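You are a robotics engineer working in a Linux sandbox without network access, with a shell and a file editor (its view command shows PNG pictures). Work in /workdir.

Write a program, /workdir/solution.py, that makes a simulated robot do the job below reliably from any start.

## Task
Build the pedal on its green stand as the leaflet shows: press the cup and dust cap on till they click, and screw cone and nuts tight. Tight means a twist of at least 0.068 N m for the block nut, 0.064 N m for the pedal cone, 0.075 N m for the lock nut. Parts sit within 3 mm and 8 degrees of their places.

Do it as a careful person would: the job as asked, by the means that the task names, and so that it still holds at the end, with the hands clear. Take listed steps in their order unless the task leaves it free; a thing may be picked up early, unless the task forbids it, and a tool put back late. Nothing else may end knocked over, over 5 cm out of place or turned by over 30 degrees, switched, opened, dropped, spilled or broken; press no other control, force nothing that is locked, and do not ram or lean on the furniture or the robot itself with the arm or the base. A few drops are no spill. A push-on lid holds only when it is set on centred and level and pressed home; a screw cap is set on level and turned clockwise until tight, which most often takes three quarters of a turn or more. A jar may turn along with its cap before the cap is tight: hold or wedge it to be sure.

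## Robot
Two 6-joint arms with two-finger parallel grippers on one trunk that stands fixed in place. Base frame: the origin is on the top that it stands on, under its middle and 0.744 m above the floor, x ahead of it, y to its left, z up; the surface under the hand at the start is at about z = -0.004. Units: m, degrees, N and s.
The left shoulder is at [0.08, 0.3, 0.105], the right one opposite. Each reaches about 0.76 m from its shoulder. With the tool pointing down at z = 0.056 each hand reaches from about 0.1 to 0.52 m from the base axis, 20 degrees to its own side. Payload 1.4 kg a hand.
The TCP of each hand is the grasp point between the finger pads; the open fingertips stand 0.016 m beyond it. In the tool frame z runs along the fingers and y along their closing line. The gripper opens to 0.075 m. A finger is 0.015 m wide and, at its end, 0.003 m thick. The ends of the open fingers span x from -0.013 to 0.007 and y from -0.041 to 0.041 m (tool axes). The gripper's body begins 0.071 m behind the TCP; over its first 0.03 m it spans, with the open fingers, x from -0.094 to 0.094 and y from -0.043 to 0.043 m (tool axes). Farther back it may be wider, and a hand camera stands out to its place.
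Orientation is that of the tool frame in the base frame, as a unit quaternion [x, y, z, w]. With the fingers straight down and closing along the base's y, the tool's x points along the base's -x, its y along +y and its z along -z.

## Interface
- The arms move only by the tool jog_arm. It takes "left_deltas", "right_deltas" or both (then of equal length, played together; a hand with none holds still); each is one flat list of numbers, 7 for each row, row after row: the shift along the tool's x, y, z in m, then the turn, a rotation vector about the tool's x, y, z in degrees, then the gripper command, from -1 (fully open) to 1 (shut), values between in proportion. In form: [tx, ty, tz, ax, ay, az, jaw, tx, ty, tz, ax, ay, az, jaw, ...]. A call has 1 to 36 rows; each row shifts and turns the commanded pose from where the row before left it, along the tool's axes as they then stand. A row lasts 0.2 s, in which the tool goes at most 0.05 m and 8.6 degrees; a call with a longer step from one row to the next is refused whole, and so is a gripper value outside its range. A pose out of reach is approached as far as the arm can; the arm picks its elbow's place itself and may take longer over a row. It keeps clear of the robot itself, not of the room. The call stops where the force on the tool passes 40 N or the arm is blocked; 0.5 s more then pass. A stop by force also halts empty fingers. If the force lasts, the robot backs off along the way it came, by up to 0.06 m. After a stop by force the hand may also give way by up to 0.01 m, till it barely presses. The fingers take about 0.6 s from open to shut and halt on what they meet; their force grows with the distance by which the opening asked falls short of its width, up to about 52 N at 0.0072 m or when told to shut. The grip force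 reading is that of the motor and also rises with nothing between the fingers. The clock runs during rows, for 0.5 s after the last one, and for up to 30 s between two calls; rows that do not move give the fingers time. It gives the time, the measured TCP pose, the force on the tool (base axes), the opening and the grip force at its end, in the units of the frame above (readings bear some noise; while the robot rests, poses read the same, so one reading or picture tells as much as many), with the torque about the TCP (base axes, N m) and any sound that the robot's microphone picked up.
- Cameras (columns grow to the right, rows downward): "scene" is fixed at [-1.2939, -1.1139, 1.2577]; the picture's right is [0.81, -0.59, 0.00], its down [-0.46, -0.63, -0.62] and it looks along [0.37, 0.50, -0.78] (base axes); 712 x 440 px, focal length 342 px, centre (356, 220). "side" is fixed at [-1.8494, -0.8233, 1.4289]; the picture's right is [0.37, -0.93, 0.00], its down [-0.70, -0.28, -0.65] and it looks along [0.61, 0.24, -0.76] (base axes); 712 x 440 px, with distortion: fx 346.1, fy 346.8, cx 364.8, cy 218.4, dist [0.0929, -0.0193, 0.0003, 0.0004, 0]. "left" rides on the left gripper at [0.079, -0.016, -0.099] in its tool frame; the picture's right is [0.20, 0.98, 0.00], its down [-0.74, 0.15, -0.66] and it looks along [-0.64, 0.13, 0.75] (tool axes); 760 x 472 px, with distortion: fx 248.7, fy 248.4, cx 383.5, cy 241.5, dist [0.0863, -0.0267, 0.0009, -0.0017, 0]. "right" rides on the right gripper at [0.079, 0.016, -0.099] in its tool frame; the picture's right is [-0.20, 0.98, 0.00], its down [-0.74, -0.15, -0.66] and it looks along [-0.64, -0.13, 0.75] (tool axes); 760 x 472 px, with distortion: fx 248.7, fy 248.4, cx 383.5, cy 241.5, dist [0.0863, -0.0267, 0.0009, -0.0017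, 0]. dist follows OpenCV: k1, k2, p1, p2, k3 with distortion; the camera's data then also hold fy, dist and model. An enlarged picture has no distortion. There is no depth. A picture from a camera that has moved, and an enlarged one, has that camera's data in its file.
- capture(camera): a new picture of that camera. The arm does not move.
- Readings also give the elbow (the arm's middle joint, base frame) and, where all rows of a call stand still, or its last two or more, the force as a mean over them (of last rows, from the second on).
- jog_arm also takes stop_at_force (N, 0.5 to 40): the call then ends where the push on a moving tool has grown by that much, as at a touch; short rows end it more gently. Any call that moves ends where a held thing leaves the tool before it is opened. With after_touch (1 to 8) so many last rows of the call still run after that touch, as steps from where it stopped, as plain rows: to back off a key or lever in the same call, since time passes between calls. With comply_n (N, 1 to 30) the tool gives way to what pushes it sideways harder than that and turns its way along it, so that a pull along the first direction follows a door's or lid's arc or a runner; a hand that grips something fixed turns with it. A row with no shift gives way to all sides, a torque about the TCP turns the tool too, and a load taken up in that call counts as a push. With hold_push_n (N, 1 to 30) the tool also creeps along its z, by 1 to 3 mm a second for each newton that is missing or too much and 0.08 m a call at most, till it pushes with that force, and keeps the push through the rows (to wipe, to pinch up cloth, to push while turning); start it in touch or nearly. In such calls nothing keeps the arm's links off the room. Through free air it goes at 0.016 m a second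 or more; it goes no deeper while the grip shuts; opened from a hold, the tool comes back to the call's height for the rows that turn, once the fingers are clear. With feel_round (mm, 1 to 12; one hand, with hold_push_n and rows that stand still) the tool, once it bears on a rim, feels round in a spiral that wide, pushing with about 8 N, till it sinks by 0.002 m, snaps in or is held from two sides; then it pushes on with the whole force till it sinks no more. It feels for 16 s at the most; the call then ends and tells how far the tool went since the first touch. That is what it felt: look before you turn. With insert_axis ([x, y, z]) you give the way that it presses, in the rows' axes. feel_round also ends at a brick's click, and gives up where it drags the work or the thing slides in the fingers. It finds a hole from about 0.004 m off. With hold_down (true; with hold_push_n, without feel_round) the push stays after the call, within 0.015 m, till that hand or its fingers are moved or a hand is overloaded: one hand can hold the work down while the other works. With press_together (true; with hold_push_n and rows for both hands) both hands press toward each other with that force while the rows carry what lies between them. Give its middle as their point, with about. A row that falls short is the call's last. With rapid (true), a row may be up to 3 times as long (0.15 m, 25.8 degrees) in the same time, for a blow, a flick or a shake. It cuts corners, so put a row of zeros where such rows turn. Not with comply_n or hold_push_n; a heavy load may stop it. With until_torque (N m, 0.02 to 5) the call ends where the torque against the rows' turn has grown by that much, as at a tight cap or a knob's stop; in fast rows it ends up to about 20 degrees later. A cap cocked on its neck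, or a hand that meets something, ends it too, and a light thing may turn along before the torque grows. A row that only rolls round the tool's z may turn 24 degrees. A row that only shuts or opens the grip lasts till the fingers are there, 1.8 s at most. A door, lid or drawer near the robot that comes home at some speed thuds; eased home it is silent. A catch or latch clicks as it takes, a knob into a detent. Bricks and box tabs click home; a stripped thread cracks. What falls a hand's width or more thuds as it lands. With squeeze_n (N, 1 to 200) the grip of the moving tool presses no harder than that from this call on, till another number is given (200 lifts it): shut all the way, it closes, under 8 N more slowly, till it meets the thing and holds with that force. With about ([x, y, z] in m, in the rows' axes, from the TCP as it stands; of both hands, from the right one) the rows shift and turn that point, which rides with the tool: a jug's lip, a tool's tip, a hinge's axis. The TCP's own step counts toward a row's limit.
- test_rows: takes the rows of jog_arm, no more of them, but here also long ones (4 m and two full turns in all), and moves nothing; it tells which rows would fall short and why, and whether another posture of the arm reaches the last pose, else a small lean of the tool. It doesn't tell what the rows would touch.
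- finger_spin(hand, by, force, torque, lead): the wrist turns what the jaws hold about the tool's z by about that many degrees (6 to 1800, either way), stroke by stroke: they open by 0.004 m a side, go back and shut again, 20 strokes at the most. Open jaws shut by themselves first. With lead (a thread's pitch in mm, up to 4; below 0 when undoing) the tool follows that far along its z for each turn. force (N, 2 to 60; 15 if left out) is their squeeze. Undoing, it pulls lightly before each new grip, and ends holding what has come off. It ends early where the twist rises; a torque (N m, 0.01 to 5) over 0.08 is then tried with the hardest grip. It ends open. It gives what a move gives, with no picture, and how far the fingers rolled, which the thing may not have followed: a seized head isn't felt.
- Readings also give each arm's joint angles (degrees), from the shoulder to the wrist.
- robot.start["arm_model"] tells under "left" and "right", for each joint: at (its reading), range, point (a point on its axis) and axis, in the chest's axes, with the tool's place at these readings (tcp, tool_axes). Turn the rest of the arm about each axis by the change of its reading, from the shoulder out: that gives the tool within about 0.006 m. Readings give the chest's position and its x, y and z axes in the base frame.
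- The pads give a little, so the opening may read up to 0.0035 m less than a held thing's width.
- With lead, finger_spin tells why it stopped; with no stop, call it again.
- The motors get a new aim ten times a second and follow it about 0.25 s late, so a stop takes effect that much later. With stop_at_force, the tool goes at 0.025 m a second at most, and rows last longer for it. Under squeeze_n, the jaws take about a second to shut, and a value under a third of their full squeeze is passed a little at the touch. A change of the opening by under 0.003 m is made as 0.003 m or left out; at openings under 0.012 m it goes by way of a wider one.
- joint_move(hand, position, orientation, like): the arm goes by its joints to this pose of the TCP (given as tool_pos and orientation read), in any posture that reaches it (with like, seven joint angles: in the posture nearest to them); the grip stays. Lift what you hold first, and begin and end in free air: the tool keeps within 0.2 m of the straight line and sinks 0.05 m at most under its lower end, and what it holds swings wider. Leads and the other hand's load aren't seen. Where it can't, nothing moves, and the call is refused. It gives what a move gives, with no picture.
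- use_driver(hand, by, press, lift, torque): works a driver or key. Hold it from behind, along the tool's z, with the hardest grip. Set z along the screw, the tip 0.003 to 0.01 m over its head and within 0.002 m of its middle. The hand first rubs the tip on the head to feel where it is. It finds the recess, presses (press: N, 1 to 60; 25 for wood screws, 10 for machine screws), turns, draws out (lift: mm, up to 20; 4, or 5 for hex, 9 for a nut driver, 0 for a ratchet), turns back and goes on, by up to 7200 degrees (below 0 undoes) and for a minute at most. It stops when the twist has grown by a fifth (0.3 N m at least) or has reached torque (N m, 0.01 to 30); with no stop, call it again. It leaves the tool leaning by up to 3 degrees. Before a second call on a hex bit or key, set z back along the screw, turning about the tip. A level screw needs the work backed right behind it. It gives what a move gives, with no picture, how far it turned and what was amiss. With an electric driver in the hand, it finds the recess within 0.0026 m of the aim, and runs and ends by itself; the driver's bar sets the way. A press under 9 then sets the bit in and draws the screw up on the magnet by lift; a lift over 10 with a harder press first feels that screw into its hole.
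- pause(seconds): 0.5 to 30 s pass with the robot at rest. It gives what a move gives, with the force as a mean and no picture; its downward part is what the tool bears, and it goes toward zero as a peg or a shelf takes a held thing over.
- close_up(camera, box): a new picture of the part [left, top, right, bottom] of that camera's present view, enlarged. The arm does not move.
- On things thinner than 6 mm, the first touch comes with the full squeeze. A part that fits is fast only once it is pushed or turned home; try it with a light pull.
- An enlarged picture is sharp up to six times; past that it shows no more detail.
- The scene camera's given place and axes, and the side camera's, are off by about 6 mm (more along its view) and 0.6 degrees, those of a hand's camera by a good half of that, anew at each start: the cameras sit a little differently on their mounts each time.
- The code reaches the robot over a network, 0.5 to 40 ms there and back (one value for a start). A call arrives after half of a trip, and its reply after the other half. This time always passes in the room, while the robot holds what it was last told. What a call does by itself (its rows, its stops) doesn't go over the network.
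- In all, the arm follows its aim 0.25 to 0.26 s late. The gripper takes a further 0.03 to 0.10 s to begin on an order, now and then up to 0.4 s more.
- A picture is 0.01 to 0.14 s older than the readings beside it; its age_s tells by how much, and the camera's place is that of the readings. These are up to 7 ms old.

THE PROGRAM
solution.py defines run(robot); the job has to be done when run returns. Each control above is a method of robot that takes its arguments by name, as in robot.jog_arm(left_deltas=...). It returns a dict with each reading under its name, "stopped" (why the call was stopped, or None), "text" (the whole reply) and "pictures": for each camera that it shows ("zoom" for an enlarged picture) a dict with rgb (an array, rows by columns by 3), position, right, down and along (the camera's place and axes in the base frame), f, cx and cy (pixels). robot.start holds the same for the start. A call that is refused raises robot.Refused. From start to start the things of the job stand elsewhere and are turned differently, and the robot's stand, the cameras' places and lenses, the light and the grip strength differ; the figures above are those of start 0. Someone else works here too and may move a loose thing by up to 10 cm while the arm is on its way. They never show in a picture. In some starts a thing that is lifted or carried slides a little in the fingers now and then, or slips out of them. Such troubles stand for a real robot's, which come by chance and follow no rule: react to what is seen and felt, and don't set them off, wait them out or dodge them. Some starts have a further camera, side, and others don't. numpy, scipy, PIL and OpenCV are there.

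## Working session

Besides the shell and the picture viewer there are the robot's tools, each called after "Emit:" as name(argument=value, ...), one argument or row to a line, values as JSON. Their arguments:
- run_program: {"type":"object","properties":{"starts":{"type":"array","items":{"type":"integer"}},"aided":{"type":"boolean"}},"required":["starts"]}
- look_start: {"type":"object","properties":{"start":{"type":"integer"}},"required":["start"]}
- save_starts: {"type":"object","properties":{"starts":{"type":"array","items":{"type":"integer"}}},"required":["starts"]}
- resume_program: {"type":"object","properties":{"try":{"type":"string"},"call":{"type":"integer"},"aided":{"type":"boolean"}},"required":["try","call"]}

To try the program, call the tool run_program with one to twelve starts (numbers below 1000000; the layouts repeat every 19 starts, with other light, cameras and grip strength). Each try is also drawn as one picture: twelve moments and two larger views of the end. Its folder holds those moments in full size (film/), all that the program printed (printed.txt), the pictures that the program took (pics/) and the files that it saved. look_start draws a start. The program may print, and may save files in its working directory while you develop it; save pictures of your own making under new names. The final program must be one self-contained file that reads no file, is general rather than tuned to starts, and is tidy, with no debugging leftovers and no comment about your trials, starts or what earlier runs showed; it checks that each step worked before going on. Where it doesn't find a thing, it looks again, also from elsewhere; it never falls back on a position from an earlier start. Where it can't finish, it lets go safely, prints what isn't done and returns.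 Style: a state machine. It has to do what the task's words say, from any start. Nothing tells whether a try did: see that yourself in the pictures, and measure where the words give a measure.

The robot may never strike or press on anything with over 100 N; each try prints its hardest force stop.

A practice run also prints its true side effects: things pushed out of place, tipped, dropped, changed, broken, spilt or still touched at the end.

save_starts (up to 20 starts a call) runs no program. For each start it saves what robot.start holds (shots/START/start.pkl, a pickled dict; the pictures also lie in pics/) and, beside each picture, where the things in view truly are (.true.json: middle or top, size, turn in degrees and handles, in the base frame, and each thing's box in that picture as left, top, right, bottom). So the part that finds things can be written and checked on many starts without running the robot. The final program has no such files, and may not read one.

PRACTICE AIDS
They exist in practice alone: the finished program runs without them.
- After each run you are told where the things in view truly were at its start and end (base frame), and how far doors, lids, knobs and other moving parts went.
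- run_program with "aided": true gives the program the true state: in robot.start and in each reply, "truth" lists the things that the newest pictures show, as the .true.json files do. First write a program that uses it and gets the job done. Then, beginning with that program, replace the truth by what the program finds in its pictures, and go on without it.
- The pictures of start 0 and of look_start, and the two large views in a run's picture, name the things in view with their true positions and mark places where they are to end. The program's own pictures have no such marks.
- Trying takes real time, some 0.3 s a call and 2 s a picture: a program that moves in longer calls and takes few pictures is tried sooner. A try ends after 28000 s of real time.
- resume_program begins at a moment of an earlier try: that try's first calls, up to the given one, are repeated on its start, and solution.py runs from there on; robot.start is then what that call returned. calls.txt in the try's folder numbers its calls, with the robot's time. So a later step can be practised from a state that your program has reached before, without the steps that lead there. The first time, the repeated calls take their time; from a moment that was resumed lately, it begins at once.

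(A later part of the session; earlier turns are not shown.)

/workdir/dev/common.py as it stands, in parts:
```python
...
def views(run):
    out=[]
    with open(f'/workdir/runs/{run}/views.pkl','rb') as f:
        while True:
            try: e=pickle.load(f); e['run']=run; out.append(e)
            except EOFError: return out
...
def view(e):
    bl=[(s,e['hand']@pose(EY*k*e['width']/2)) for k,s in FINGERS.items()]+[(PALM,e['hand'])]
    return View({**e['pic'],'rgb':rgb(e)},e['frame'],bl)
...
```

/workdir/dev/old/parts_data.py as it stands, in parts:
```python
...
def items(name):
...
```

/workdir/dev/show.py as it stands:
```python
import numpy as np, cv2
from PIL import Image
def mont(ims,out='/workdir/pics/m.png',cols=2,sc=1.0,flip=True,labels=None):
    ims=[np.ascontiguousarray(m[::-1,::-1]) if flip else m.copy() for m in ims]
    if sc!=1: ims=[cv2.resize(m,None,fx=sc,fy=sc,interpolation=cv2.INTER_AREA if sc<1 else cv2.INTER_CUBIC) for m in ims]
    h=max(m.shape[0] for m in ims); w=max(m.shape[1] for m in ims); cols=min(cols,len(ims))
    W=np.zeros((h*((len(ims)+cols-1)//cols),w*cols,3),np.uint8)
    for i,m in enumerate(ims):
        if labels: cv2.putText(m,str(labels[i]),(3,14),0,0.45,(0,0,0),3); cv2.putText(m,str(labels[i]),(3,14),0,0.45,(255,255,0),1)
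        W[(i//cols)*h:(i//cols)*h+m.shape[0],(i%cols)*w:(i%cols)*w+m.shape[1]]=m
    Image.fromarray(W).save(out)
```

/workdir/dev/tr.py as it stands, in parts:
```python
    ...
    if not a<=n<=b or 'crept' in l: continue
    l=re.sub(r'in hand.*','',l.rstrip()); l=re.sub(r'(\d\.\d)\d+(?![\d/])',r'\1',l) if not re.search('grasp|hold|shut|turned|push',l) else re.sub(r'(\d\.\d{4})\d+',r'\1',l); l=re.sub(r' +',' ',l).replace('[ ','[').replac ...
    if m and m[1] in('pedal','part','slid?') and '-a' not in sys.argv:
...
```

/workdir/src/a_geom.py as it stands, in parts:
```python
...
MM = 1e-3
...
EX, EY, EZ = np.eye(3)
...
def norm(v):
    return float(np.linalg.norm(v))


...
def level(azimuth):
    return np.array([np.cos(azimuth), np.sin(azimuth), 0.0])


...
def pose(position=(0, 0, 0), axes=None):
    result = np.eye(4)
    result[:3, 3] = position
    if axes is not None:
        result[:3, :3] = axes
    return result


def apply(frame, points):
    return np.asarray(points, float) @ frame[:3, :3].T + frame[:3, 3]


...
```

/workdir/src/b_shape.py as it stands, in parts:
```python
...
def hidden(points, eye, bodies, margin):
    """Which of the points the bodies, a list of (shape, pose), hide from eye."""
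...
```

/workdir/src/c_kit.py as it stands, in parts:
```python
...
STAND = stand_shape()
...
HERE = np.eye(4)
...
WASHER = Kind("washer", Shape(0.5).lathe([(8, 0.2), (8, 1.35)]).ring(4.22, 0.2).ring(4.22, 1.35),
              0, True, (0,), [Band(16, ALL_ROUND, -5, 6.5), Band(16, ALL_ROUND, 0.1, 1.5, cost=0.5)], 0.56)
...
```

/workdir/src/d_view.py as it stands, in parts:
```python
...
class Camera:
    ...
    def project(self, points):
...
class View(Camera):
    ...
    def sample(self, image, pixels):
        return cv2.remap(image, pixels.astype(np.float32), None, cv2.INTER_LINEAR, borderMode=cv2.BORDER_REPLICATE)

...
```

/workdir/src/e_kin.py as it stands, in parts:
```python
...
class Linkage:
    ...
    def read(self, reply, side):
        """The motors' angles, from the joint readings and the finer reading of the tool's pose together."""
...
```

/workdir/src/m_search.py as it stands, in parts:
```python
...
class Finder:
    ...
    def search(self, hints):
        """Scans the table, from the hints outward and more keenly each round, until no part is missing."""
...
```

View /workdir/pics/m.png

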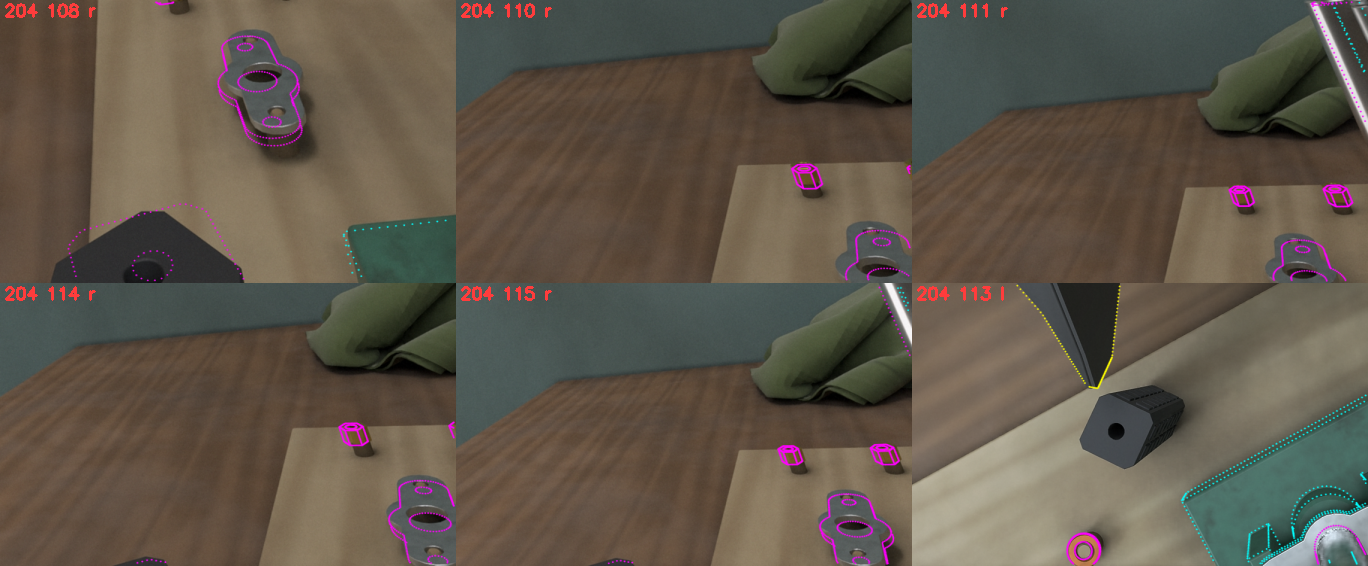

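```bash
cd /workdir; grep -vE "test_rows|crept" runs/031_start200/log.txt | awk '/== PICK washer/{f=1} /== PICK lock/{f=0} f' | cut -c1-170 | grep -v "^   pedal" | head -120
```

```text
[1799 2460s 4833w 321c p472] == PICK washer
   part  472 left 0.87/216 [-2.5  0.7  0.3]
   part  473 left 0.75/213 [-0.2 -0.3  0.7]
   part  474 left 0.71/212 [ 0.2 -0.2  0.7]
   part  475 left 0.71/212 [-0.1 -0.3  0. ]
  grasp left [ 0.37 -0.37  0.17 -0.26 -0.49 -0.45] width 0.0148 0.016 15.6
   part  476 left 0.65/154 [-0.3 -1.6  0.7]
  hold True 0.0148 [ 3.26 -0.02 12.1 ] [-0.57 -0.01 -0.82]
[1818 2491s 4867w 328c p477] == PUT_ON washer
   part  477 left 0.68/157 [-0.3 -1.5  0.5]
  hold True 0.0148 [ 3.75 -0.1  11.46] [-0.57 -0.01 -0.82]
   part  478 left 0.71/156 [-0.1 -0.7  0.2]
   part  479 right 0.31/71 [ 0.8  1.7 -1.6]
   slid? 479 right 0.25/150 [ 0.7  1.3 -1.7]
  at [  1.46   0.85 189.07] lean [-0.16 -0.69] yaw 0.5 in hand [ 3.92 -0.14 11.22] [-0.57 -0.   -0.82]
   part  480 left 0.72/156 [-0.1 -0.6  0.2]
   part  481 right 0.26/86 [ 0.9  1.4 -3.2]
   slid? 481 right 0.20/164 [ 1.   1.  -2.7]
  at [ -0.41   2.77 173.16] lean [ 0.19 -0.29] yaw 0.7 in hand [ 4.07 -0.15 10.98] [-0.57 -0.01 -0.82]
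   part  482 left 0.70/157 [-0.1 -0.5  0.2]
   part  483 right 0.23/90 [ 1.2  2.1 -3.3]
   slid? 483 right 0.24/86 [ 0.4  0.7 -1. ]
  at [  0.12   1.66 168.38] lean [-0.05 -0.02] yaw 1.4 in hand [ 4.19 -0.16 10.81] [-0.57 -0.01 -0.82]
  entering
   part  484 left 0.67/158 [-0.1 -0.5  0.3]
   part  485 right 0.27/45 [ 1.3  3.4 -0.6]
   slid? 485 right 0.37/38 [ 1.4  4.  -2.2]
  at [ -0.07   0.39 166.43] lean [0.17 1.05] yaw 1.1 in hand [ 4.32 -0.16 10.55] [-0.59 -0.01 -0.81]
  entering
   part  486 left 0.68/158 [-0.1 -0.5  0.2]
   part  487 right 0.19/84 [ 0.2  0.9 -1.6]
   slid? 487 right 0.25/79 [ 0.2  1.4 -1.8]
  at [ -0.09   0.44 166.47] lean [0.23 1.24] yaw 1.3 in hand [ 4.47 -0.17 10.36] [-0.59 -0.01 -0.81]
  entering
   part  488 left 0.67/159 [-0.1 -0.5  0.2]
   part  489 right 0.18/89 [ 0.1  1.4 -1.9]
   slid? 489 right 0.25/84 [ 0.4  1.4 -1.9]
  at [ -0.12   0.34 166.57] lean [0.3  1.34] yaw 1.5 in hand [ 4.61 -0.19 10.16] [-0.59 -0.01 -0.81]
  entering
   part  490 left 0.67/159 [-0.  -0.3  0.1]
   part  491 right 0.19/89 [ 0.2  1.  -1.8]
   slid? 491 right 0.23/87 [ 0.6  0.9 -1.7]
  at [  0.06   0.61 166.62] lean [0.59 1.07] yaw 0.6 in hand [ 4.66 -0.22 10.04] [-0.59 -0.   -0.81]
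  entering
   part  492 left 0.67/159 [-0.  -0.3  0.1]
   part  493 right 0.20/83 [ 0.4  1.6 -2.1]
   slid? 493 right 0.24/81 [ 0.5  1.7 -2.2]
  at [  0.1    0.58 166.66] lean [0.69 1.1 ] yaw 0.8 in hand [ 4.74 -0.25  9.95] [-0.59 -0.   -0.81]
   part  496 left 0.63/162 [-0.  -0.5  0.2]
   part  497 right 0.16/57 [ 0.6  2.3 -0.4]
   slid? 497 right 0.37/39 [ 1.7  4.6 -3.6]
  at [  0.09   0.11 167.37] lean [0.63 1.42] yaw 1.4 in hand [ 4.87 -0.31  9.72] [-0.59 -0.   -0.81]
   part  498 left 0.67/162 [-0.1 -0.3  0.1]
   part  499 right 0.20/99 [ 0.6  0.7 -2.3]
   slid? 499 right 0.37/39 [ 1.9  4.4 -2.9]
  at [ -0.44   1.62 167.78] lean [1.05 1.  ] yaw 0.7 in hand [ 4.97 -0.29  9.61] [-0.59 -0.   -0.81]
  entering
   part  500 left 0.66/162 [-0.1 -0.3  0.2]
   part  501 right 0.18/89 [ 0.6  1.2 -2. ]
   slid? 501 right 0.19/90 [ 0.7  1.3 -2.1]
  at [ -0.47   0.8  166.83] lean [0.94 1.54] yaw 0.8 in hand [ 5.03 -0.29  9.4 ] [-0.6  0.  -0.8]
  entering
   part  503 left 0.66/163 [-0.1 -0.4  0.1]
   part  504 right 0.20/80 [ 1.1  2.7 -2.9]
   slid? 504 right 0.21/77 [ 0.5  1.7 -3. ]
  at [ -0.13   0.69 166.85] lean [0.72 1.77] yaw 1.4 in hand [ 5.15 -0.3   9.24] [-0.6  0.  -0.8]
  entering
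   part  505 left 0.65/164 [-0.  -0.4  0.1]
   part  506 right 0.20/91 [ 0.2  1.7 -2.9]
   slid? 506 right 0.19/91 [ 0.7  1.5 -2.6]
  at [ -0.06   0.55 166.88] lean [0.72 1.87] yaw 1.9 in hand [ 5.25 -0.35  9.1 ] [-0.6  0.  -0.8]
  entering
   part  507 left 0.65/164 [-0.  -0.3  0.1]
   part  508 right 0.20/99 [ 0.8  1.5 -2.8]
   slid? 508 right 0.22/94 [ 1.   2.  -2.8]
  at [  0.02   0.44 166.91] lean [0.56 1.95] yaw 2.3 in hand [ 5.32 -0.37  8.99] [-0.6   0.01 -0.8 ]
  entering
   part  509 left 0.64/166 [-0.1 -0.3  0.1]
   part  510 right 0.19/98 [ 0.5  1.8 -2.6]
   slid? 510 right 0.23/62 [ 1.2  3.2 -1.3]
  at [  0.05   0.37 166.95] lean [0.68 1.95] yaw 2.2 in hand [ 5.41 -0.36  8.86] [-0.6  0.  -0.8]
   part  511 left 0.64/166 [-0.  -0.1  0.1]
   part  512 right 0.15/90 [ 0.2  1.5 -2. ]
   slid? 512 right 0.23/95 [ 1.8  2.5 -4. ]
  at [ -0.02   0.4  167.95] lean [0.6 2. ] yaw 2.4 in hand [ 5.44 -0.38  8.78] [-0.6   0.01 -0.8 ]
   part  515 left 0.65/164 [-0.  -0.1  0. ]
   part  516 right 0.13/86 [ 1.   2.  -2.9]
   slid? 516 right 0.26/42 [1.  2.9 1.8]
  at [  0.99   1.82 168.86] lean [1.29 1.28] yaw -0.1 in hand [ 5.46 -0.38  8.75] [-0.6  0.  -0.8]
   part  517 left 0.65/164 [ 0.  -0.1  0.1]
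   part  518 right 0.20/83 [ 1.5  2.8 -3.3]
   slid? 518 right 0.39/77 [-1.1  1.6  1.5]
  at [  0.23   1.81 168.56] lean [0.99 1.51] yaw 1.4 in hand [ 5.45 -0.42  8.71] [-0.6   0.01 -0.8 ]
  entering
   part  519 left 0.63/173 [ 0.2 -1.3  0.6]
   part  520 right 0.11/84 [ 0.5  1.4 -0.7]
   slid? 520 right 0.19/77 [ 0.8  2.1 -3.1]
  at [  0.54   0.29 167.13] lean [-0.12  3.04] yaw 4.9 in hand [ 5.69 -0.81  8.13] [-0.62  0.03 -0.78]
  entering
   part  521 left 0.63/186 [ 0.1 -0.8  0.3]
   part  522 right 0.19/95 [ 1.   1.5 -3.2]
   slid? 522 right 0.36/60 [0.4 2.7 0.8]
  at [  0.69   0.08 167.22] lean [-0.67  3.01] yaw 6.7 in hand [ 5.84 -1.04  7.85] [-0.62  0.04 -0.79]
  entering
   part  523 left 0.63/178 [-0.1 -0.2  0.1]
   part  524 right 0.21/93 [ 0.9  1.7 -3.4]
   slid? 524 right 0.19/81 [ 0.7  1.9 -3.7]
  at [  0.61  -0.02 167.32] lean [-1.01  2.63] yaw 7.2 in hand [ 5.86 -0.99  7.73] [-0.61  0.04 -0.79]
  entering
   part  525 left 0.62/186 [ 0.  -0.3  0.1]
   part  526 right 0.22/86 [ 1.1  2.1 -3.6]
   slid? 526 right 0.22/82 [ 0.9  2.2 -3.9]
  at [  0.63  -0.12 167.35] lean [-1.02  2.83] yaw 7.9 in hand [ 5.95 -1.07  7.6 ] [-0.61  0.05 -0.79]
  entering
   part  527 left 0.61/186 [-0.1 -0.2  0.1]
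   part  528 right 0.19/102 [ 0.8  0.9 -3.5]
   slid? 528 right 0.21/82 [ 0.9  1.6 -3.7]
  at [  0.62   0.03 167.27] lean [-1.3   2.95] yaw 8.6 in hand [ 6.01 -1.06  7.52] [-0.61  0.05 -0.79]
   part  529 left 0.61/187 [-0.  -0.6  0.2]
   part  530 right 0.18/110 [ 0.9  2.2 -3.8]
```

```bash
cd /workdir; grep -vE "test_rows|crept" runs/031_start200/log.txt | awk '/washer does not go on/{f=1} /== PICK lock/{f=0} f' | cut -c1-150 | grep -vE "^   pedal|entering|slid" | tail -42;  grep -E "pedal (47[89]|48[0-5])" runs/031_start200/log.txt; cd dev; export PYTHONPATH=.:$PYTHONPATH; python3 ov.py 031_start200 475 476 477 479 483 485 478 484 510 -s0.6 -c3 -g
```

```text
  at [ -0.14   0.81 167.67] lean [0.77 0.69] yaw 16.8 in hand [ 7.   -1.31  6.19] [-0.64  0.04 -0.77]
   part  548 left 0.60/190 [-0.  -0.3  0.1]
   part  549 right 0.20/98 [ 1.1  1.7 -4.2]
  at [ -0.08   0.89 167.67] lean [0.62 0.85] yaw 17.3 in hand [ 7.09 -1.33  6.08] [-0.64  0.04 -0.77]
   part  550 left 0.59/190 [-0.  -0.4  0.1]
   part  551 right 0.18/92 [ 1.   2.  -4.6]
  at [  0.     0.87 167.68] lean [0.56 1.01] yaw 17.6 in hand [ 7.18 -1.35  5.93] [-0.64  0.04 -0.77]
   part  552 left 0.59/190 [-0.  -0.3  0.1]
   part  553 right 0.13/138 [ 0.4 -0.1 -3. ]
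  at [  0.05   0.75 167.57] lean [0.71 2.02] yaw 17.8 in hand [ 7.28 -1.37  5.76] [-0.65  0.04 -0.76]
   part  554 left 0.58/190 [ 0.  -0.3  0.1]
   part  555 right 0.12/144 [ 0.4 -0.4 -2.9]
  at [  0.06   0.63 167.54] lean [0.98 2.7 ] yaw 18.0 in hand [ 7.36 -1.4   5.59] [-0.66  0.04 -0.75]
   part  556 left 0.58/192 [ 0.  -0.4  0.1]
   part  557 right 0.21/47 [0.8 5.  0.8]
  at [  0.07  -0.27 167.74] lean [0.95 2.98] yaw 18.2 in hand [ 7.48 -1.44  5.42] [-0.66  0.04 -0.75]
   part  558 left 0.57/192 [ 0.  -0.5  0.1]
   part  559 right 0.18/169 [ 1.   0.3 -4.9]
  at [  0.69   1.87 169.07] lean [0.47 2.29] yaw 19.1 in hand [ 7.64 -1.48  5.24] [-0.66  0.04 -0.75]
   part  560 left 0.58/192 [-0.  -0.3  0.1]
   part  561 right 0.18/119 [ 0.6  0.2 -4. ]
  at [  0.12   1.19 167.19] lean [1.02 2.83] yaw 19.2 in hand [ 7.71 -1.48  5.1 ] [-0.67  0.04 -0.74]
   part  562 left 0.45/136 [ 0.   0.  -0.3]
   part  563 right 0.13/71 [ 0.1  0.9 -0. ]
  at [  0.01   1.95 162.25] lean [3.47 1.69] yaw 19.5 in hand [ 7.87 -1.46  5.33] [-0.66 -0.   -0.75]
  entered True
   part  564 left 0.37/126 [ 0.1 -0.3 -0.2]
   part  565 right 0.18/92 [ 0.  -1.  -0.8]
  at [  0.36   1.62 156.51] lean [ 2.74 -1.07] yaw 19.8 in hand [ 8.08 -1.55  5.41] [-0.64 -0.03 -0.77]
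  !! 2009 jog_arm {'heard': 'thud'}
[2010 2656s 5268w 375c p566] == CHECK washer
  released
   part  566 left 0.28/152 [-0.8  0.6 -0.2]
   part  567 right 0.28/100 [ 0.   0.1 -1.5]
  at [  0.    0.  154.6] lean [0. 0.] yaw 19.8 in hand [  0.    0.  154.6] [0. 0. 1.]
   part  568 left 0.34/116 [ 0.9  1.4 -4.2]
   part  569 right 0.25/163 [ 0.4 -0.2 -4.3]
  at [  0.    0.  157.6] lean [0. 0.] yaw 19.8 in hand [  0.    0.  157.6] [0. 0. 1.]
   part  570 left 0.55/193 [-0.1 -0.3 -0.4]
  at [ -0.11  -0.32 154.23] lean [-0.36  0.72] yaw 19.8 in hand [ -0.11  -0.32 154.23] [-0.01  0.01  1.  ]
[2020 2672s 5283w 378c p571] == NEXT_STEP washer
[2020 2672s 5283w 378c p571] == DECIDE lock nut
   pedal 479 right 0.35/519 [ 0.3 -2.6 -0.5]
   pedal 478 left 0.60/496 [-1.1  1.  -1. ]
   pedal 481 right 0.34/529 [ 0.3 -2.8 -0.7]
   pedal 480 left 0.60/554 [ 0.2  0.  -0. ]
   pedal 483 right 0.34/596 [ 2.7 -4.2  0.1]
   pedal 482 left 0.56/494 [-0.4 -0.1 -0.1]
   pedal 485 right 0.35/523 [ 0.3 -2.8 -0.7]
   pedal 484 left 0.57/535 [ 0.  -0.2  0. ]
```

View /workdir/pics/m.png

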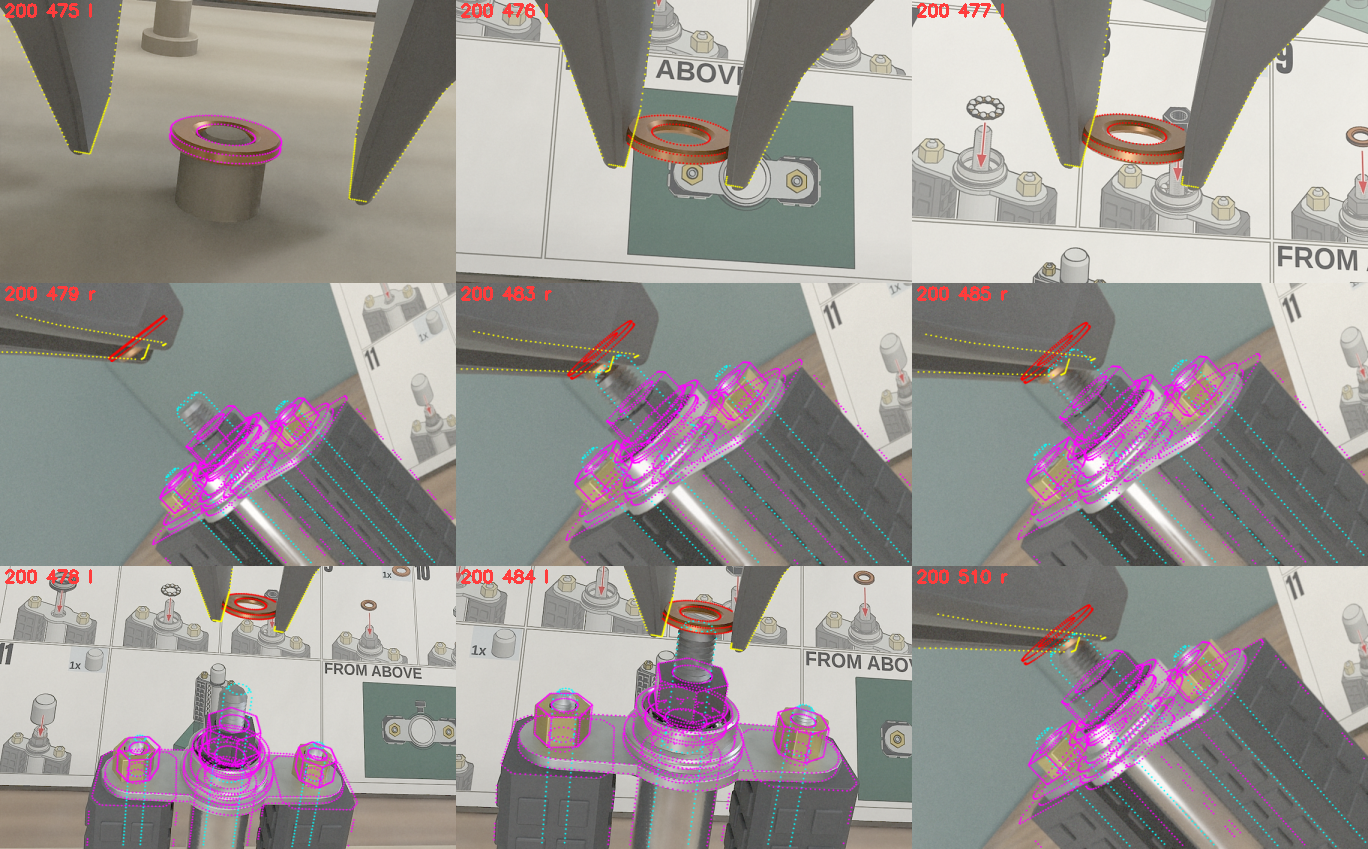

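```bash
cd /workdir; grep -vE "test_rows|crept" runs/031_start192/log.txt | awk '/== FIX block nut/{f=1} /NEXT_STEP block nut/{if(f)exit} f' | grep -E "turning|shut|turned|SETBACK|^  at|!!|part" | sed -E 's/ in hand.*//; s/lean \[[^]]*\]//; s/([0-9]\.[0-9]{4})[0-9]+/\1/g; s/  */ /g' | awk '/turning|SETBACK/{printf "\n%s\n", substr($0,1,110); next} /part/{printf "\n p%s %s", $2,$4; next} / at /{printf " z%s y%s", $(NF-2), $NF; next} /shut/{printf " S%s:%.1f/%d", $2,$3*1000,$4; next} /turned/{printf " %s:%.1f/%.2f", $2,$3*1000,$5; next}' | head -120
```

```text
 turning left lean 14.0000 184.3619 130.0

 p236 0.79/192 z142.34] y-41.1
 p237 0.78/192 z142.21] y-40.9
 p238 0.80/189 z142.15] y-40.8
 p239 0.84/190 z142.24] y-41.9
 p240 0.76/164 z] y-41.1
 p241 0.78/154 z142.79] y-41.7 S184:10.2/21 163:9.6/0.05 141:9.6/0.08 119:9.6/0.08 98:9.6/0.11 76:9.6/0.07 54:9.6/0.09
 p242 0.77/157 z142.73] y-34.6 S184:9.6/12 54:9.6/0.07
 p243 0.77/162 z142.57] y-35.4
 p244 0.72/149 z142.62] y-32.4 S175:9.2/24 155:9.2/0.07 135:9.2/0.06 114:9.2/0.12 94:9.2/0.11 74:9.2/0.06 54:9.2/0.07
 p245 0.77/156 z142.63] y-35.0
 p246 0.73/148 z142.59] y-32.9 S175:9.2/31 155:9.2/0.14 135:9.2/0.05 115:9.2/0.13 95:9.2/0.08 74:9.2/0.07 54:9.2/0.10
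 p247 0.77/152 z142.26] y-34.7 S184:9.6/11 54:9.6/0.06
 p248 0.74/162 z142.49] y-35.1
 p249 0.73/153 z142.57] y-34.2 S175:9.2/28 155:9.2/0.04 135:9.2/0.07 115:9.2/0.10 95:9.2/0.11 74:9.2/0.07 54:9.2/0.09
 p250 0.75/146 z142.43] y-34.1
 p251 0.72/144 z142.34] y-31.8 S176:9.2/35 156:9.2/0.11 135:9.2/0.07 115:9.2/0.08 95:9.2/0.11 75:9.2/0.08 54:9.2/0.08
 p252 0.76/144 z142.18] y-34.4
 p253 0.72/144 z142.12] y-33.2 S176:9.2/28 155:9.2/0.12 135:9.2/0.07 115:9.2/0.09 95:9.2/0.07 75:9.2/0.05 54:9.2/0.08
 p254 0.76/151 z141.71] y-33.7 S184:9.2/22 54:9.2/0.06
 p255 0.80/129 z141.25] y-34.2 S184:9.2/22 54:9.2/0.11
 p256 0.81/133 z140.98] y-34.2 S184:9.2/22 54:9.2/0.09
 p257 0.84/121 z140.62] y-34.6 S184:9.2/21 54:9.2/0.09
 p258 0.85/116 z140.13] y-33.8 S184:17.2/9
[896 1131s 2058w 199c p259] SETBACK FIX Setback('the fingers are not on the block nut')

 p259 0.77/150 z139.65] y-32.7
 turning left lean 14.0000 184.4460 124.9999

 p260 0.80/117 z] y-33.1
 p261 0.80/174 z140.24] y-33.2
 p264 0.81/171 z] y-33.3
 p265 0.85/166 z139.95] y-34.3
 p266 0.75/103 z139.77] y-32.6
 p268 0.78/134 z139.66] y-31.9 S184:17.2/11
[927 1168s 2101w 204c p269] SETBACK FIX Setback('the fingers are not on the block nut')

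 p270 0.76/153 z] y-33.8
 turning left lean 14.0000 184.4316 124.9999

 p271 0.83/125 z139.71] y-33.0
 p272 0.80/166 z139.78] y-33.2
 p273 0.81/166 z139.72] y-33.2
 p274 0.84/166 z] y-34.0
 p275 0.79/92 z] y-32.5
 p276 0.79/120 z139.58] y-32.5 S184:17.2/11
[955 1209s 2151w 211c p277] SETBACK FIX Setback('the fingers are not on the block nut')

 p277 0.74/140 z139.94] y-33.5
 turning left lean 14.0000 184.4517 125.0000

 p278 0.78/121 z140.04] y-34.6
 p279 0.82/166 z140.15] y-34.9
 p280 0.81/166 z] y-35.1
 p281 0.84/166 z139.85] y-35.6
 p282 0.77/125 z139.85] y-33.4
 p283 0.79/125 z139.89] y-33.6 S184:17.2/10
[980 1243s 2192w 216c p284] SETBACK FIX Setback('the fingers are not on the block nut')

 p285 0.75/147 z139.57] y-33.7
 turning left lean 14.0000 184.4035 130.0

 p286 0.79/166 z] y-34.1
 p287 0.78/175 z140.41] y-34.9
 p288 0.81/172 z140.47] y-35.0
 p289 0.83/166 z140.18] y-36.2
 p290 0.76/103 z139.92] y-33.0
 p291 0.78/133 z139.62] y-32.9 S184:17.2/12
[1005 1275s 2229w 222c p292] SETBACK FIX Setback('the fingers are not on the block nut')

 p295 0.86/157 z139.85] y-34.8
 turning left lean 14.0000 184.4110 130.0

 p296 0.77/174 z140.38] y-34.6
 p297 0.76/177 z140.69] y-35.1
 p298 0.79/180 z] y-35.6
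 p301 0.82/173 z140.23] y-36.4
 p302 0.71/102 z139.93] y-32.9
 p303 0.75/132 z139.88] y-33.0 S184:9.6/12 163:9.6/0.13 141:9.6/0.06 119:9.6/0.06 98:9.6/0.07 76:9.6/0.08 54:9.6/0.09
 p304 0.87/81 z139.58] y-33.4 S184:9.2/17 54:9.2/0.09
 p305 0.86/90 z139.36] y-33.2 S184:9.2/21 54:9.2/0.12
 p306 0.85/89 z139.16] y-33.6 S184:17.2/8
[1074 1392s 2433w 234c p307] SETBACK FIX Setback('the fingers are not on the block nut')

 p308 0.76/147 z138.54] y-32.3
 turning left lean 14.0000 184.3571 125.0000

 p309 0.81/166 z139.01] y-33.2
 p310 0.81/125 z139.19] y-33.2
 p311 0.82/166 z139.13] y-33.5
 p312 0.86/125 z138.91] y-34.1
 p313 0.81/89 z138.84] y-32.4
 p314 0.73/88 z138.67] y-36.8
 p315 0.82/73 z139.08] y-33.1 S173:16.5/29
[1104 1429s 2483w 240c p316] SETBACK FIX Setback('the fingers are not on the block nut')

 p316 0.80/117 z138.64] y-34.4
 turning left lean 14.0000 184.3511 130.0

 p317 0.77/125 z139.28] y-34.5
 p318 0.79/166 z139.66] y-34.7
 p319 0.83/125 z139.66] y-35.3
 p320 0.78/129 z139.24] y-36.2
 p321 0.75/100 z139.14] y-32.6
 p322 0.69/101 z139.14] y-33.0 S184:9.6/9 163:9.6/0.08 141:9.6/0.09 119:9.6/0.09 98:9.6/0.06 76:9.6/0.13 54:9.6/0.09
 p323 0.81/80 z] y-32.7 S184:9.2/24 163:9.2/0.07 141:9.2/0.13 119:9.2/0.12 98:9.2/0.08 76:9.2/0.10 54:9.2/0.09
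 p324 0.82/72 z138.76] y-34.0
 p325 0.80/93 z] y-31.4 zthe yone'}
[1150 1496s 2611w 247c p326] SETBACK FIX Setback('the left arm was stopped: stopped in row 2 (left hand): the 

 p329 0.86/108 z138.32] y-35.2
 turning left lean 14.0000 184.5411 130.0

 p330 0.79/120 z138.66] y-34.8
 p331 0.79/117 z138.82] y-35.2
 p332 0.83/121 z138.73] y-35.5
 p333 0.85/116 z138.38] y-36.3
 p335 0.75/89 z138.46] y-33.2
```

```bash
cd /workdir; cat > dev/fx <<'EOF'
#!/bin/bash
# fx RUN: the strokes just before each FIX setback
grep -vE "test_rows|crept|pedal" /workdir/runs/$1/log.txt | grep -E "turning|shut|turned|SETBACK FIX|part" | awk '/turning/{t=$2" lean"int($4)" hi"int($5)" sp"int($6)} /part/{p=$2} /shut/{s=sprintf("p%s S%s:%.1f/%d",p,$2,$3*1000,$4)} /turned/{s=s sprintf(" %s:%.1f/%.2f", $2,$3*1000,$5)} /SETBACK/{sub(/.*Setback/,""); print t,"|",s,"|",substr($0,1,100)}'
EOF
chmod +x dev/fx; for n in 191 192 195 199 200; do echo $n; dev/fx 031_start$n; done; for r in runs/028*; do dev/fx ${r#runs/}; done; cd dev; export PYTHONPATH=.:$PYTHONPATH; python3 ov.py 031_start192 257 258 268 303 306 325 -s0.6 -c3 -g
```

```text
191
left lean14 hi114 sp130 | p435 S114:16.3/12 | ('the fingers are not on the cone')
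left lean14 hi119 sp144 | p442 S119:16.3/10 | ('the fingers are not on the cone')
left lean14 hi124 sp150 | p453 S124:16.3/12 | ('the fingers are not on the cone')
192
left lean14 hi184 sp130 | p258 S184:17.2/9 | ('the fingers are not on the block nut')
left lean14 hi184 sp124 | p268 S184:17.2/11 | ('the fingers are not on the block nut')
left lean14 hi184 sp124 | p276 S184:17.2/11 | ('the fingers are not on the block nut')
left lean14 hi184 sp125 | p283 S184:17.2/10 | ('the fingers are not on the block nut')
left lean14 hi184 sp130 | p291 S184:17.2/12 | ('the fingers are not on the block nut')
left lean14 hi184 sp130 | p306 S184:17.2/8 | ('the fingers are not on the block nut')
left lean14 hi184 sp125 | p315 S173:16.5/29 | ('the fingers are not on the block nut')
left lean14 hi184 sp130 | p323 S184:9.2/24 163:9.2/0.07 141:9.2/0.13 119:9.2/0.12 98:9.2/0.08 76:9.2/0.10 54:9.2/0.09 | ('the left arm was stopped: stopped in row 2 (left hand): the force on the tool passed its limit at 
left lean14 hi184 sp130 | p336 S185:9.2/33 163:9.2/0.11 141:9.2/0.09 | ('the left arm was stopped: stopped in row 1 (left hand): the held thing left the tool; the commande
left lean21 hi175 sp170 | p409 S158:15.5/21 | ('the fingers are not on the block nut')
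195
left lean21 hi159 sp145 | p284 S160:16.2/10 | ('the fingers are not on the block nut')
left lean21 hi159 sp144 | p291 S160:15.8/14 | ('the fingers are not on the block nut')
199
left lean21 hi111 sp119 | p519 S111:14.2/26 | ('the fingers are not on the lock nut')
200
left lean21 hi157 sp135 | p261 S158:9.6/12 | ('the left arm was stopped: stopped in row 2 (left hand): the held thing left the tool; the commande
left lean21 hi184 sp170 | p204 S184:9.4/20 14:9.4/0.07 | ('the left arm has fallen short')
left lean14 hi186 sp125 | p294 S186:17.2/8 | ('the fingers are not on the block nut')
left lean21 hi176 sp124 | p637 S176:14.3/23 155:14.3/0.09 134:14.3/0.11 114:14.3/0.05 93:14.3/0.10 | ('the left arm was stopped: stopped in row 4 (left hand): the force on the tool passed its limit at 
left lean36 hi119 sp120 | p418 S74:17.0/23 | ('the fingers are not on the cone')
left lean28 hi115 sp135 | p226 S99:9.1/32 79:9.1/0.09 59:9.1/0.12 40:9.1/0.08 | ('the left arm was stopped: stopped in row 2 (left hand): the held thing left the tool; the commande
```

View /workdir/pics/m.png

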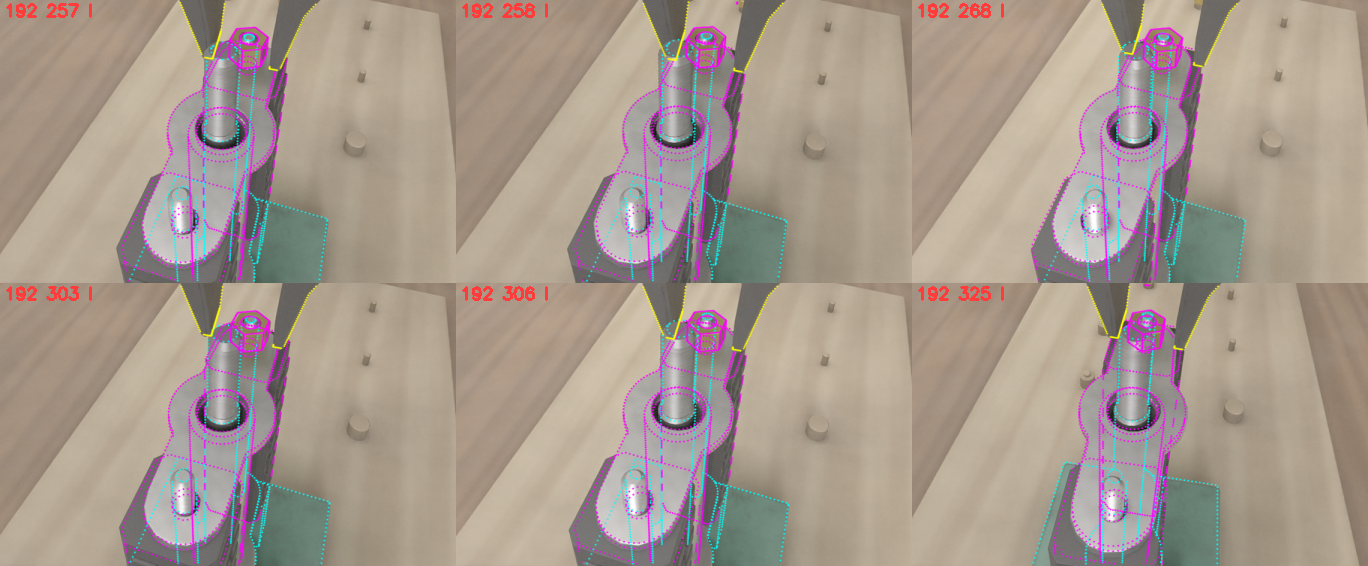

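```bash
cd /workdir/dev; cat > dr.py <<'EOF'
"""dr.py GLOB..: per PUT_ON: drift of the in-hand estimate along the holder's sight, watcher's scores, entering looks"""
import re,glob,sys,numpy as np,collections
T=collections.defaultdict(list)
for g in sys.argv[1:]:
  for f in sorted(glob.glob('/workdir/runs/'+g+'/log.txt')):
    run=f.split('start')[1].split('/')[0]
    for m in re.finditer(r'== PUT_ON ([a-z ]+)\n(.*?)(?=\n\[)',open(f).read(),re.S):
        k,b=m.groups(); H=re.findall(r'(?:in hand|hold \w+ [\d.]+) \[([^\]]*)\]',b)
        if len(H)<3: continue
        H=np.array([h.split() for h in H],float); side=re.search(r'part +\d+ (\w+)',b).group(1)
        s=np.array([-76,16*(1 if side=='left' else -1),110.]); s/=np.linalg.norm(s)
        pre=b.split('entering')[0]
        w=[float(x) for sd,x in re.findall(r'part +\d+ (\w+) ([\d.]+)',pre) if sd!=side]; p=[float(x) for sd,x in re.findall(r'pedal +\d+ (\w+) ([\d.]+)',pre) if sd!=side]
        T[k].append('%s:%+.1f w%02d p%02d e%d'%(run,(H[-1]-H[0])@s,100*np.median(w or [0]),100*np.median(p or [0]),b.count('entering')))
for k,v in T.items(): print(k,' | '.join(v),'\n')
EOF
python3 dr.py '031*'; python3 dr.py '028*' | grep -E "^(washer|ball|lock)"
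```

```text
barrel 190:-0.0 w69 p71 e1 | 191:-0.6 w87 p65 e1 | 192:-0.4 w77 p83 e2 | 194:-0.2 w77 p66 e1 | 195:+0.2 w84 p71 e1 | 196:-0.3 w71 p70 e2 | 197:-1.0 w79 p76 e1 | 198:-0.2 w89 p77 e1 | 199:+0.4 w85 p81 e1 | 200:-1.5 w57 p61 e1 | 201:-0.8 w78 p64 e1 | 204:-0.8 w84 p73 e1 

tread block 190:+2.3 w85 p58 e3 | 190:+2.8 w84 p56 e2 | 191:+5.1 w94 p82 e15 | 191:+5.0 w90 p74 e1 | 191:+0.5 w88 p64 e2 | 192:+0.0 w92 p72 e1 | 192:+0.3 w84 p69 e2 | 194:-1.5 w91 p71 e2 | 194:+0.5 w90 p65 e2 | 195:-0.3 w96 p71 e2 | 195:+5.3 w86 p70 e1 | 195:-4.3 w94 p70 e1 | 196:+1.0 w81 p67 e1 | 196:+2.0 w85 p69 e2 | 197:-0.5 w87 p77 e1 | 197:+1.3 w90 p66 e2 | 198:+1.4 w93 p75 e1 | 198:+1.2 w81 p84 e1 | 199:-3.4 w92 p72 e1 | 199:+1.1 w92 p67 e1 | 200:+4.9 w81 p64 e1 | 200:+1.1 w72 p54 e1 | 201:+0.4 w93 p77 e1 | 201:+3.6 w92 p77 e1 

end plate 190:-0.8 w80 p68 e2 | 191:-0.1 w73 p49 e4 | 192:+0.5 w80 p69 e3 | 194:+0.1 w64 p60 e4 | 195:-0.6 w79 p70 e3 | 196:+0.0 w67 p63 e3 | 197:+0.4 w75 p48 e6 | 198:-0.8 w74 p63 e2 | 199:-0.4 w70 p56 e3 | 200:-0.0 w68 p54 e3 | 201:-0.4 w75 p69 e4 

block nut 190:+0.4 w76 p48 e3 | 190:-0.4 w75 p47 e1 | 191:-0.2 w64 p60 e1 | 191:-0.8 w62 p60 e2 | 192:-0.3 w00 p56 e1 | 192:-0.4 w63 p53 e1 | 194:+0.1 w61 p54 e1 | 194:-0.8 w70 p60 e2 | 195:-1.1 w77 p57 e2 | 195:-0.3 w73 p53 e1 | 196:+0.3 w74 p51 e2 | 196:-0.3 w79 p43 e1 | 197:-0.0 w59 p57 e3 | 197:+0.0 w60 p59 e2 | 198:-0.1 w43 p62 e2 | 198:-0.0 w65 p64 e2 | 199:+0.1 w64 p58 e3 | 199:-0.3 w65 p65 e4 | 200:+0.6 w49 p51 e1 | 200:-0.9 w72 p53 e1 | 201:-0.0 w63 p52 e2 | 201:+0.2 w58 p65 e1 

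cup 190:+0.3 w56 p70 e1 | 191:+1.3 w69 p72 e1 | 192:+1.3 w53 p64 e1 | 194:-1.9 w45 p60 e2 | 195:-0.7 w56 p77 e1 | 196:-0.1 w43 p51 e1 | 197:-3.4 w56 p65 e1 | 198:-1.7 w59 p62 e2 | 199:-0.9 w57 p63 e1 | 200:-0.6 w59 p64 e1 | 201:-0.9 w59 p60 e2 

ball cage 190:+0.2 w42 p53 e1 | 191:-0.7 w35 p45 e1 | 192:+0.8 w37 p52 e2 | 194:-1.9 w39 p51 e1 | 195:+0.8 w44 p52 e1 | 196:+1.3 w30 p47 e1 | 197:+1.6 w33 p50 e1 | 198:+0.1 w43 p53 e1 | 199:-0.2 w51 p55 e1 | 200:+0.9 w38 p40 e2 | 201:-0.8 w41 p45 e1 

cone 190:+0.9 w68 p43 e1 | 191:+0.9 w61 p49 e2 | 192:+2.3 w77 p54 e2 | 194:+0.4 w56 p48 e2 | 195:+0.4 w68 p50 e2 | 196:+1.3 w69 p55 e1 | 197:+1.2 w78 p52 e2 | 198:+0.7 w75 p51 e1 | 199:+1.3 w65 p55 e1 | 200:+1.3 w52 p45 e1 | 201:-0.1 w62 p47 e1 

washer 190:+1.1 w50 p44 e1 | 191:+0.2 w39 p50 e1 | 192:+0.6 w60 p52 e1 | 194:-0.4 w37 p50 e2 | 195:+0.4 w33 p44 e3 | 196:+1.9 w37 p54 e1 | 197:+0.4 w64 p56 e1 | 198:-1.0 w66 p51 e1 | 199:+0.4 w56 p53 e3 | 200:-4.9 w26 p34 e15 | 200:-2.2 w24 p37 e6 | 201:+0.9 w46 p45 e2 

lock nut 190:+0.1 w68 p44 e1 | 191:+0.1 w68 p47 e1 | 192:-0.1 w69 p47 e1 | 194:+0.2 w63 p48 e1 | 195:-2.2 w68 p48 e1 | 196:+0.1 w63 p56 e1 | 197:-0.3 w57 p49 e1 | 198:-0.4 w63 p53 e1 | 199:-0.2 w76 p60 e1 | 200:+1.0 w55 p41 e1 | 201:-0.9 w64 p45 e1 

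dust cap 190:-0.5 w80 p65 e2 | 191:-1.6 w74 p53 e3 | 192:-1.8 w76 p56 e3 | 194:-2.1 w66 p51 e3 | 195:-2.2 w77 p51 e3 | 196:-1.6 w73 p51 e3 | 197:-2.0 w73 p47 e2 | 198:-0.5 w70 p52 e7 | 199:-2.7 w82 p53 e4 | 200:-1.7 w59 p40 e2 | 201:-2.2 w80 p52 e3 

ball cage 16:+0.5 w35 p53 e1 | 21:-2.4 w36 p56 e1 | 23:-0.4 w39 p54 e1 | 29:+0.3 w37 p52 e1 | 44:+1.1 w34 p48 e1 | 45:+1.2 w55 p54 e1 | 49:-0.2 w42 p53 e1 | 52:-0.9 w36 p46 e2 | 53:-0.2 w46 p62 e1 | 60:-1.3 w41 p51 e1 | 66:-0.4 w43 p46 e1 | 89:+0.5 w39 p52 e1 
washer 16:-0.3 w62 p54 e3 | 21:+1.0 w40 p46 e1 | 23:-0.2 w54 p56 e2 | 29:-0.9 w52 p55 e1 | 29:-0.8 w59 p56 e3 | 44:+1.0 w69 p52 e2 | 45:+0.9 w85 p56 e2 | 49:-0.5 w59 p49 e2 | 52:-1.2 w43 p41 e2 | 53:-0.1 w37 p47 e1 | 60:+1.4 w42 p51 e1 | 66:-1.0 w45 p45 e2 | 89:+0.2 w41 p45 e1 
lock nut 16:-0.1 w65 p43 e1 | 21:-1.4 w77 p54 e1 | 23:-0.0 w73 p54 e2 | 29:-0.3 w56 p50 e3 | 44:+0.4 w69 p51 e2 | 45:+0.8 w65 p47 e1 | 49:+0.5 w57 p47 e1 | 52:-0.0 w65 p41 e1 | 53:-0.5 w77 p62 e2 | 60:+0.8 w79 p56 e1 | 66:+0.8 w57 p45 e1 | 89:-0.2 w69 p46 e4 
```

```bash
cd /workdir/dev; export PYTHONPATH=.:$PYTHONPATH; cat > /tmp/q.py <<'EOF'
from common import *
import re,glob
ims=[]
for f in sorted(glob.glob('/workdir/runs/031*/log.txt')+glob.glob('/workdir/runs/028*/log.txt')):
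    run=f.split('/')[-2]; t=open(f).read(); V=None; out=[]
    for name in ('washer','cone'):
      for m in re.finditer(r'== CHECK washer\n(.*?)(?=\n\[)' if name=='washer' else r'== FIX cone\n(.*?)(?=\n\[)',t,re.S):
        V=V or {e['n']:e for e in views(run)}
        L=re.findall(r'part +(\d+) (\w+) ([\d.]+)',m.group(1))
        for n,s,sc in (L if name=='washer' else L[-1:]):
            e=V[int(n)]; v=view(e); F=pose((0,0,.1546))
            ring=np.array([level(a) for a in np.arange(24)*np.pi/12])
            pts=apply(F,np.vstack([6.2*ring+1.45*EZ,8.1*ring+.75*EZ])*MM); pts=pts[~hidden(pts,v.eye,[(STAND,HERE),(WASHER.shape,F)],0)]
            tone=v.sample(v.tone,v.project(pts)[None])[0]
            out.append('%s%s:%s w%.2f/%.2f'%(name[0],s[0],sc[1:],*np.percentile(tone[:,1],[50,80])))
            if name=='washer' and '031' in run:
                c=v.project(F[:3,3])[0]; k=60/(v.focal[0]*.014/norm(F[:3,3]-v.eye))
                ims.append(cv2.warpAffine(v.rgb,np.array([[-k,0,60+k*c[0]],[0,-k,60+k*c[1]]]),(120,120)))
    print(run[-3:],' '.join(out))
while len(ims)%10: ims.append(0*ims[0])
cv2.imwrite('/workdir/pics/m.png',np.vstack([np.hstack(ims[i:i+10]) for i in range(0,len(ims),10)])[:,:,::-1])
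EOF
python3 /tmp/q.py
```

```text
t16 wl:.68 w0.58/0.89 wr:.86 w0.56/1.00 cl:.62 w0.04/0.08
t21 wl:.79 w0.84/0.88 wr:.57 w0.44/0.82 cl:.67 w-0.02/0.07
t23 wl:.78 w1.09/1.20 wr:.68 w0.75/0.98 cl:.73 w0.22/0.51
t29 wl:.71 w0.59/1.01 wr:.81 w0.89/1.00 cl:.72 w0.04/0.46
t44 wl:.71 w0.71/0.99 wr:.91 w0.95/1.03 cl:.65 w0.05/0.09 cl:.69 w0.05/0.08
t45 wl:.91 w0.90/1.00 wr:.79 w0.98/1.02 cl:.75 w0.04/0.69
t49 wl:.75 w0.27/0.51 wr:.86 w0.91/0.99 cl:.65 w-0.03/0.01
t52 wl:.91 w0.72/1.04 wr:.57 w0.46/0.89 cl:.67 w0.09/0.26
t53 wl:.90 w0.76/0.87 wr:.63 w0.47/0.88 cl:.69 w-0.06/0.31
t60 wl:.82 w0.93/0.99 wr:.68 w0.49/0.97 cl:.75 w0.06/0.15
t66 wl:.92 w0.72/1.00 wr:.61 w0.82/1.05 cl:.76 w0.06/0.14
t89 wl:.89 w0.76/0.93 wr:.57 w0.24/0.72 cl:.72 w0.05/0.25
190 wl:.77 w0.88/0.95 wr:.64 w0.70/0.99 cl:.70 w0.01/0.14
191 wl:.77 w0.95/1.02 wr:.66 w0.52/0.97 cl:.74 w0.07/0.14 cl:.75 w0.08/0.14 cl:.74 w0.08/0.16 cl:.75 w0.06/0.13
192 wl:.74 w0.92/1.03 wr:.67 w0.78/0.93 cl:.70 w0.10/0.49
194 wl:.79 w0.94/1.04 wr:.54 w0.43/0.89 cl:.68 w0.10/0.50
195 wl:.86 w0.77/0.86 wr:.60 w0.05/0.53 cl:.75 w-0.02/0.45
196 wl:.87 w0.97/1.16 wr:.73 w0.75/0.92 cl:.71 w0.23/0.26
197 wl:.84 w0.74/1.01 wr:.84 w0.92/1.02 cl:.74 w0.02/0.09
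198 wl:.91 w0.73/0.87 wr:.70 w0.69/0.92 cl:.66 w-0.02/0.10
199 wl:.92 w0.87/0.98 wr:.69 w0.72/1.02 cl:.71 w0.03/0.10
200 wl:.28 w0.01/0.07 wr:.28 w-0.11/-0.03 wl:.34 w0.03/0.07 wr:.25 w-0.12/-0.06 wl:.55 w-0.06/-0.01 cl:.75 w-0.01/0.39
201 wl:.84 w0.99/1.05 wr:.60 w0.42/0.91 cl:.70 w0.08/0.14
204 
```

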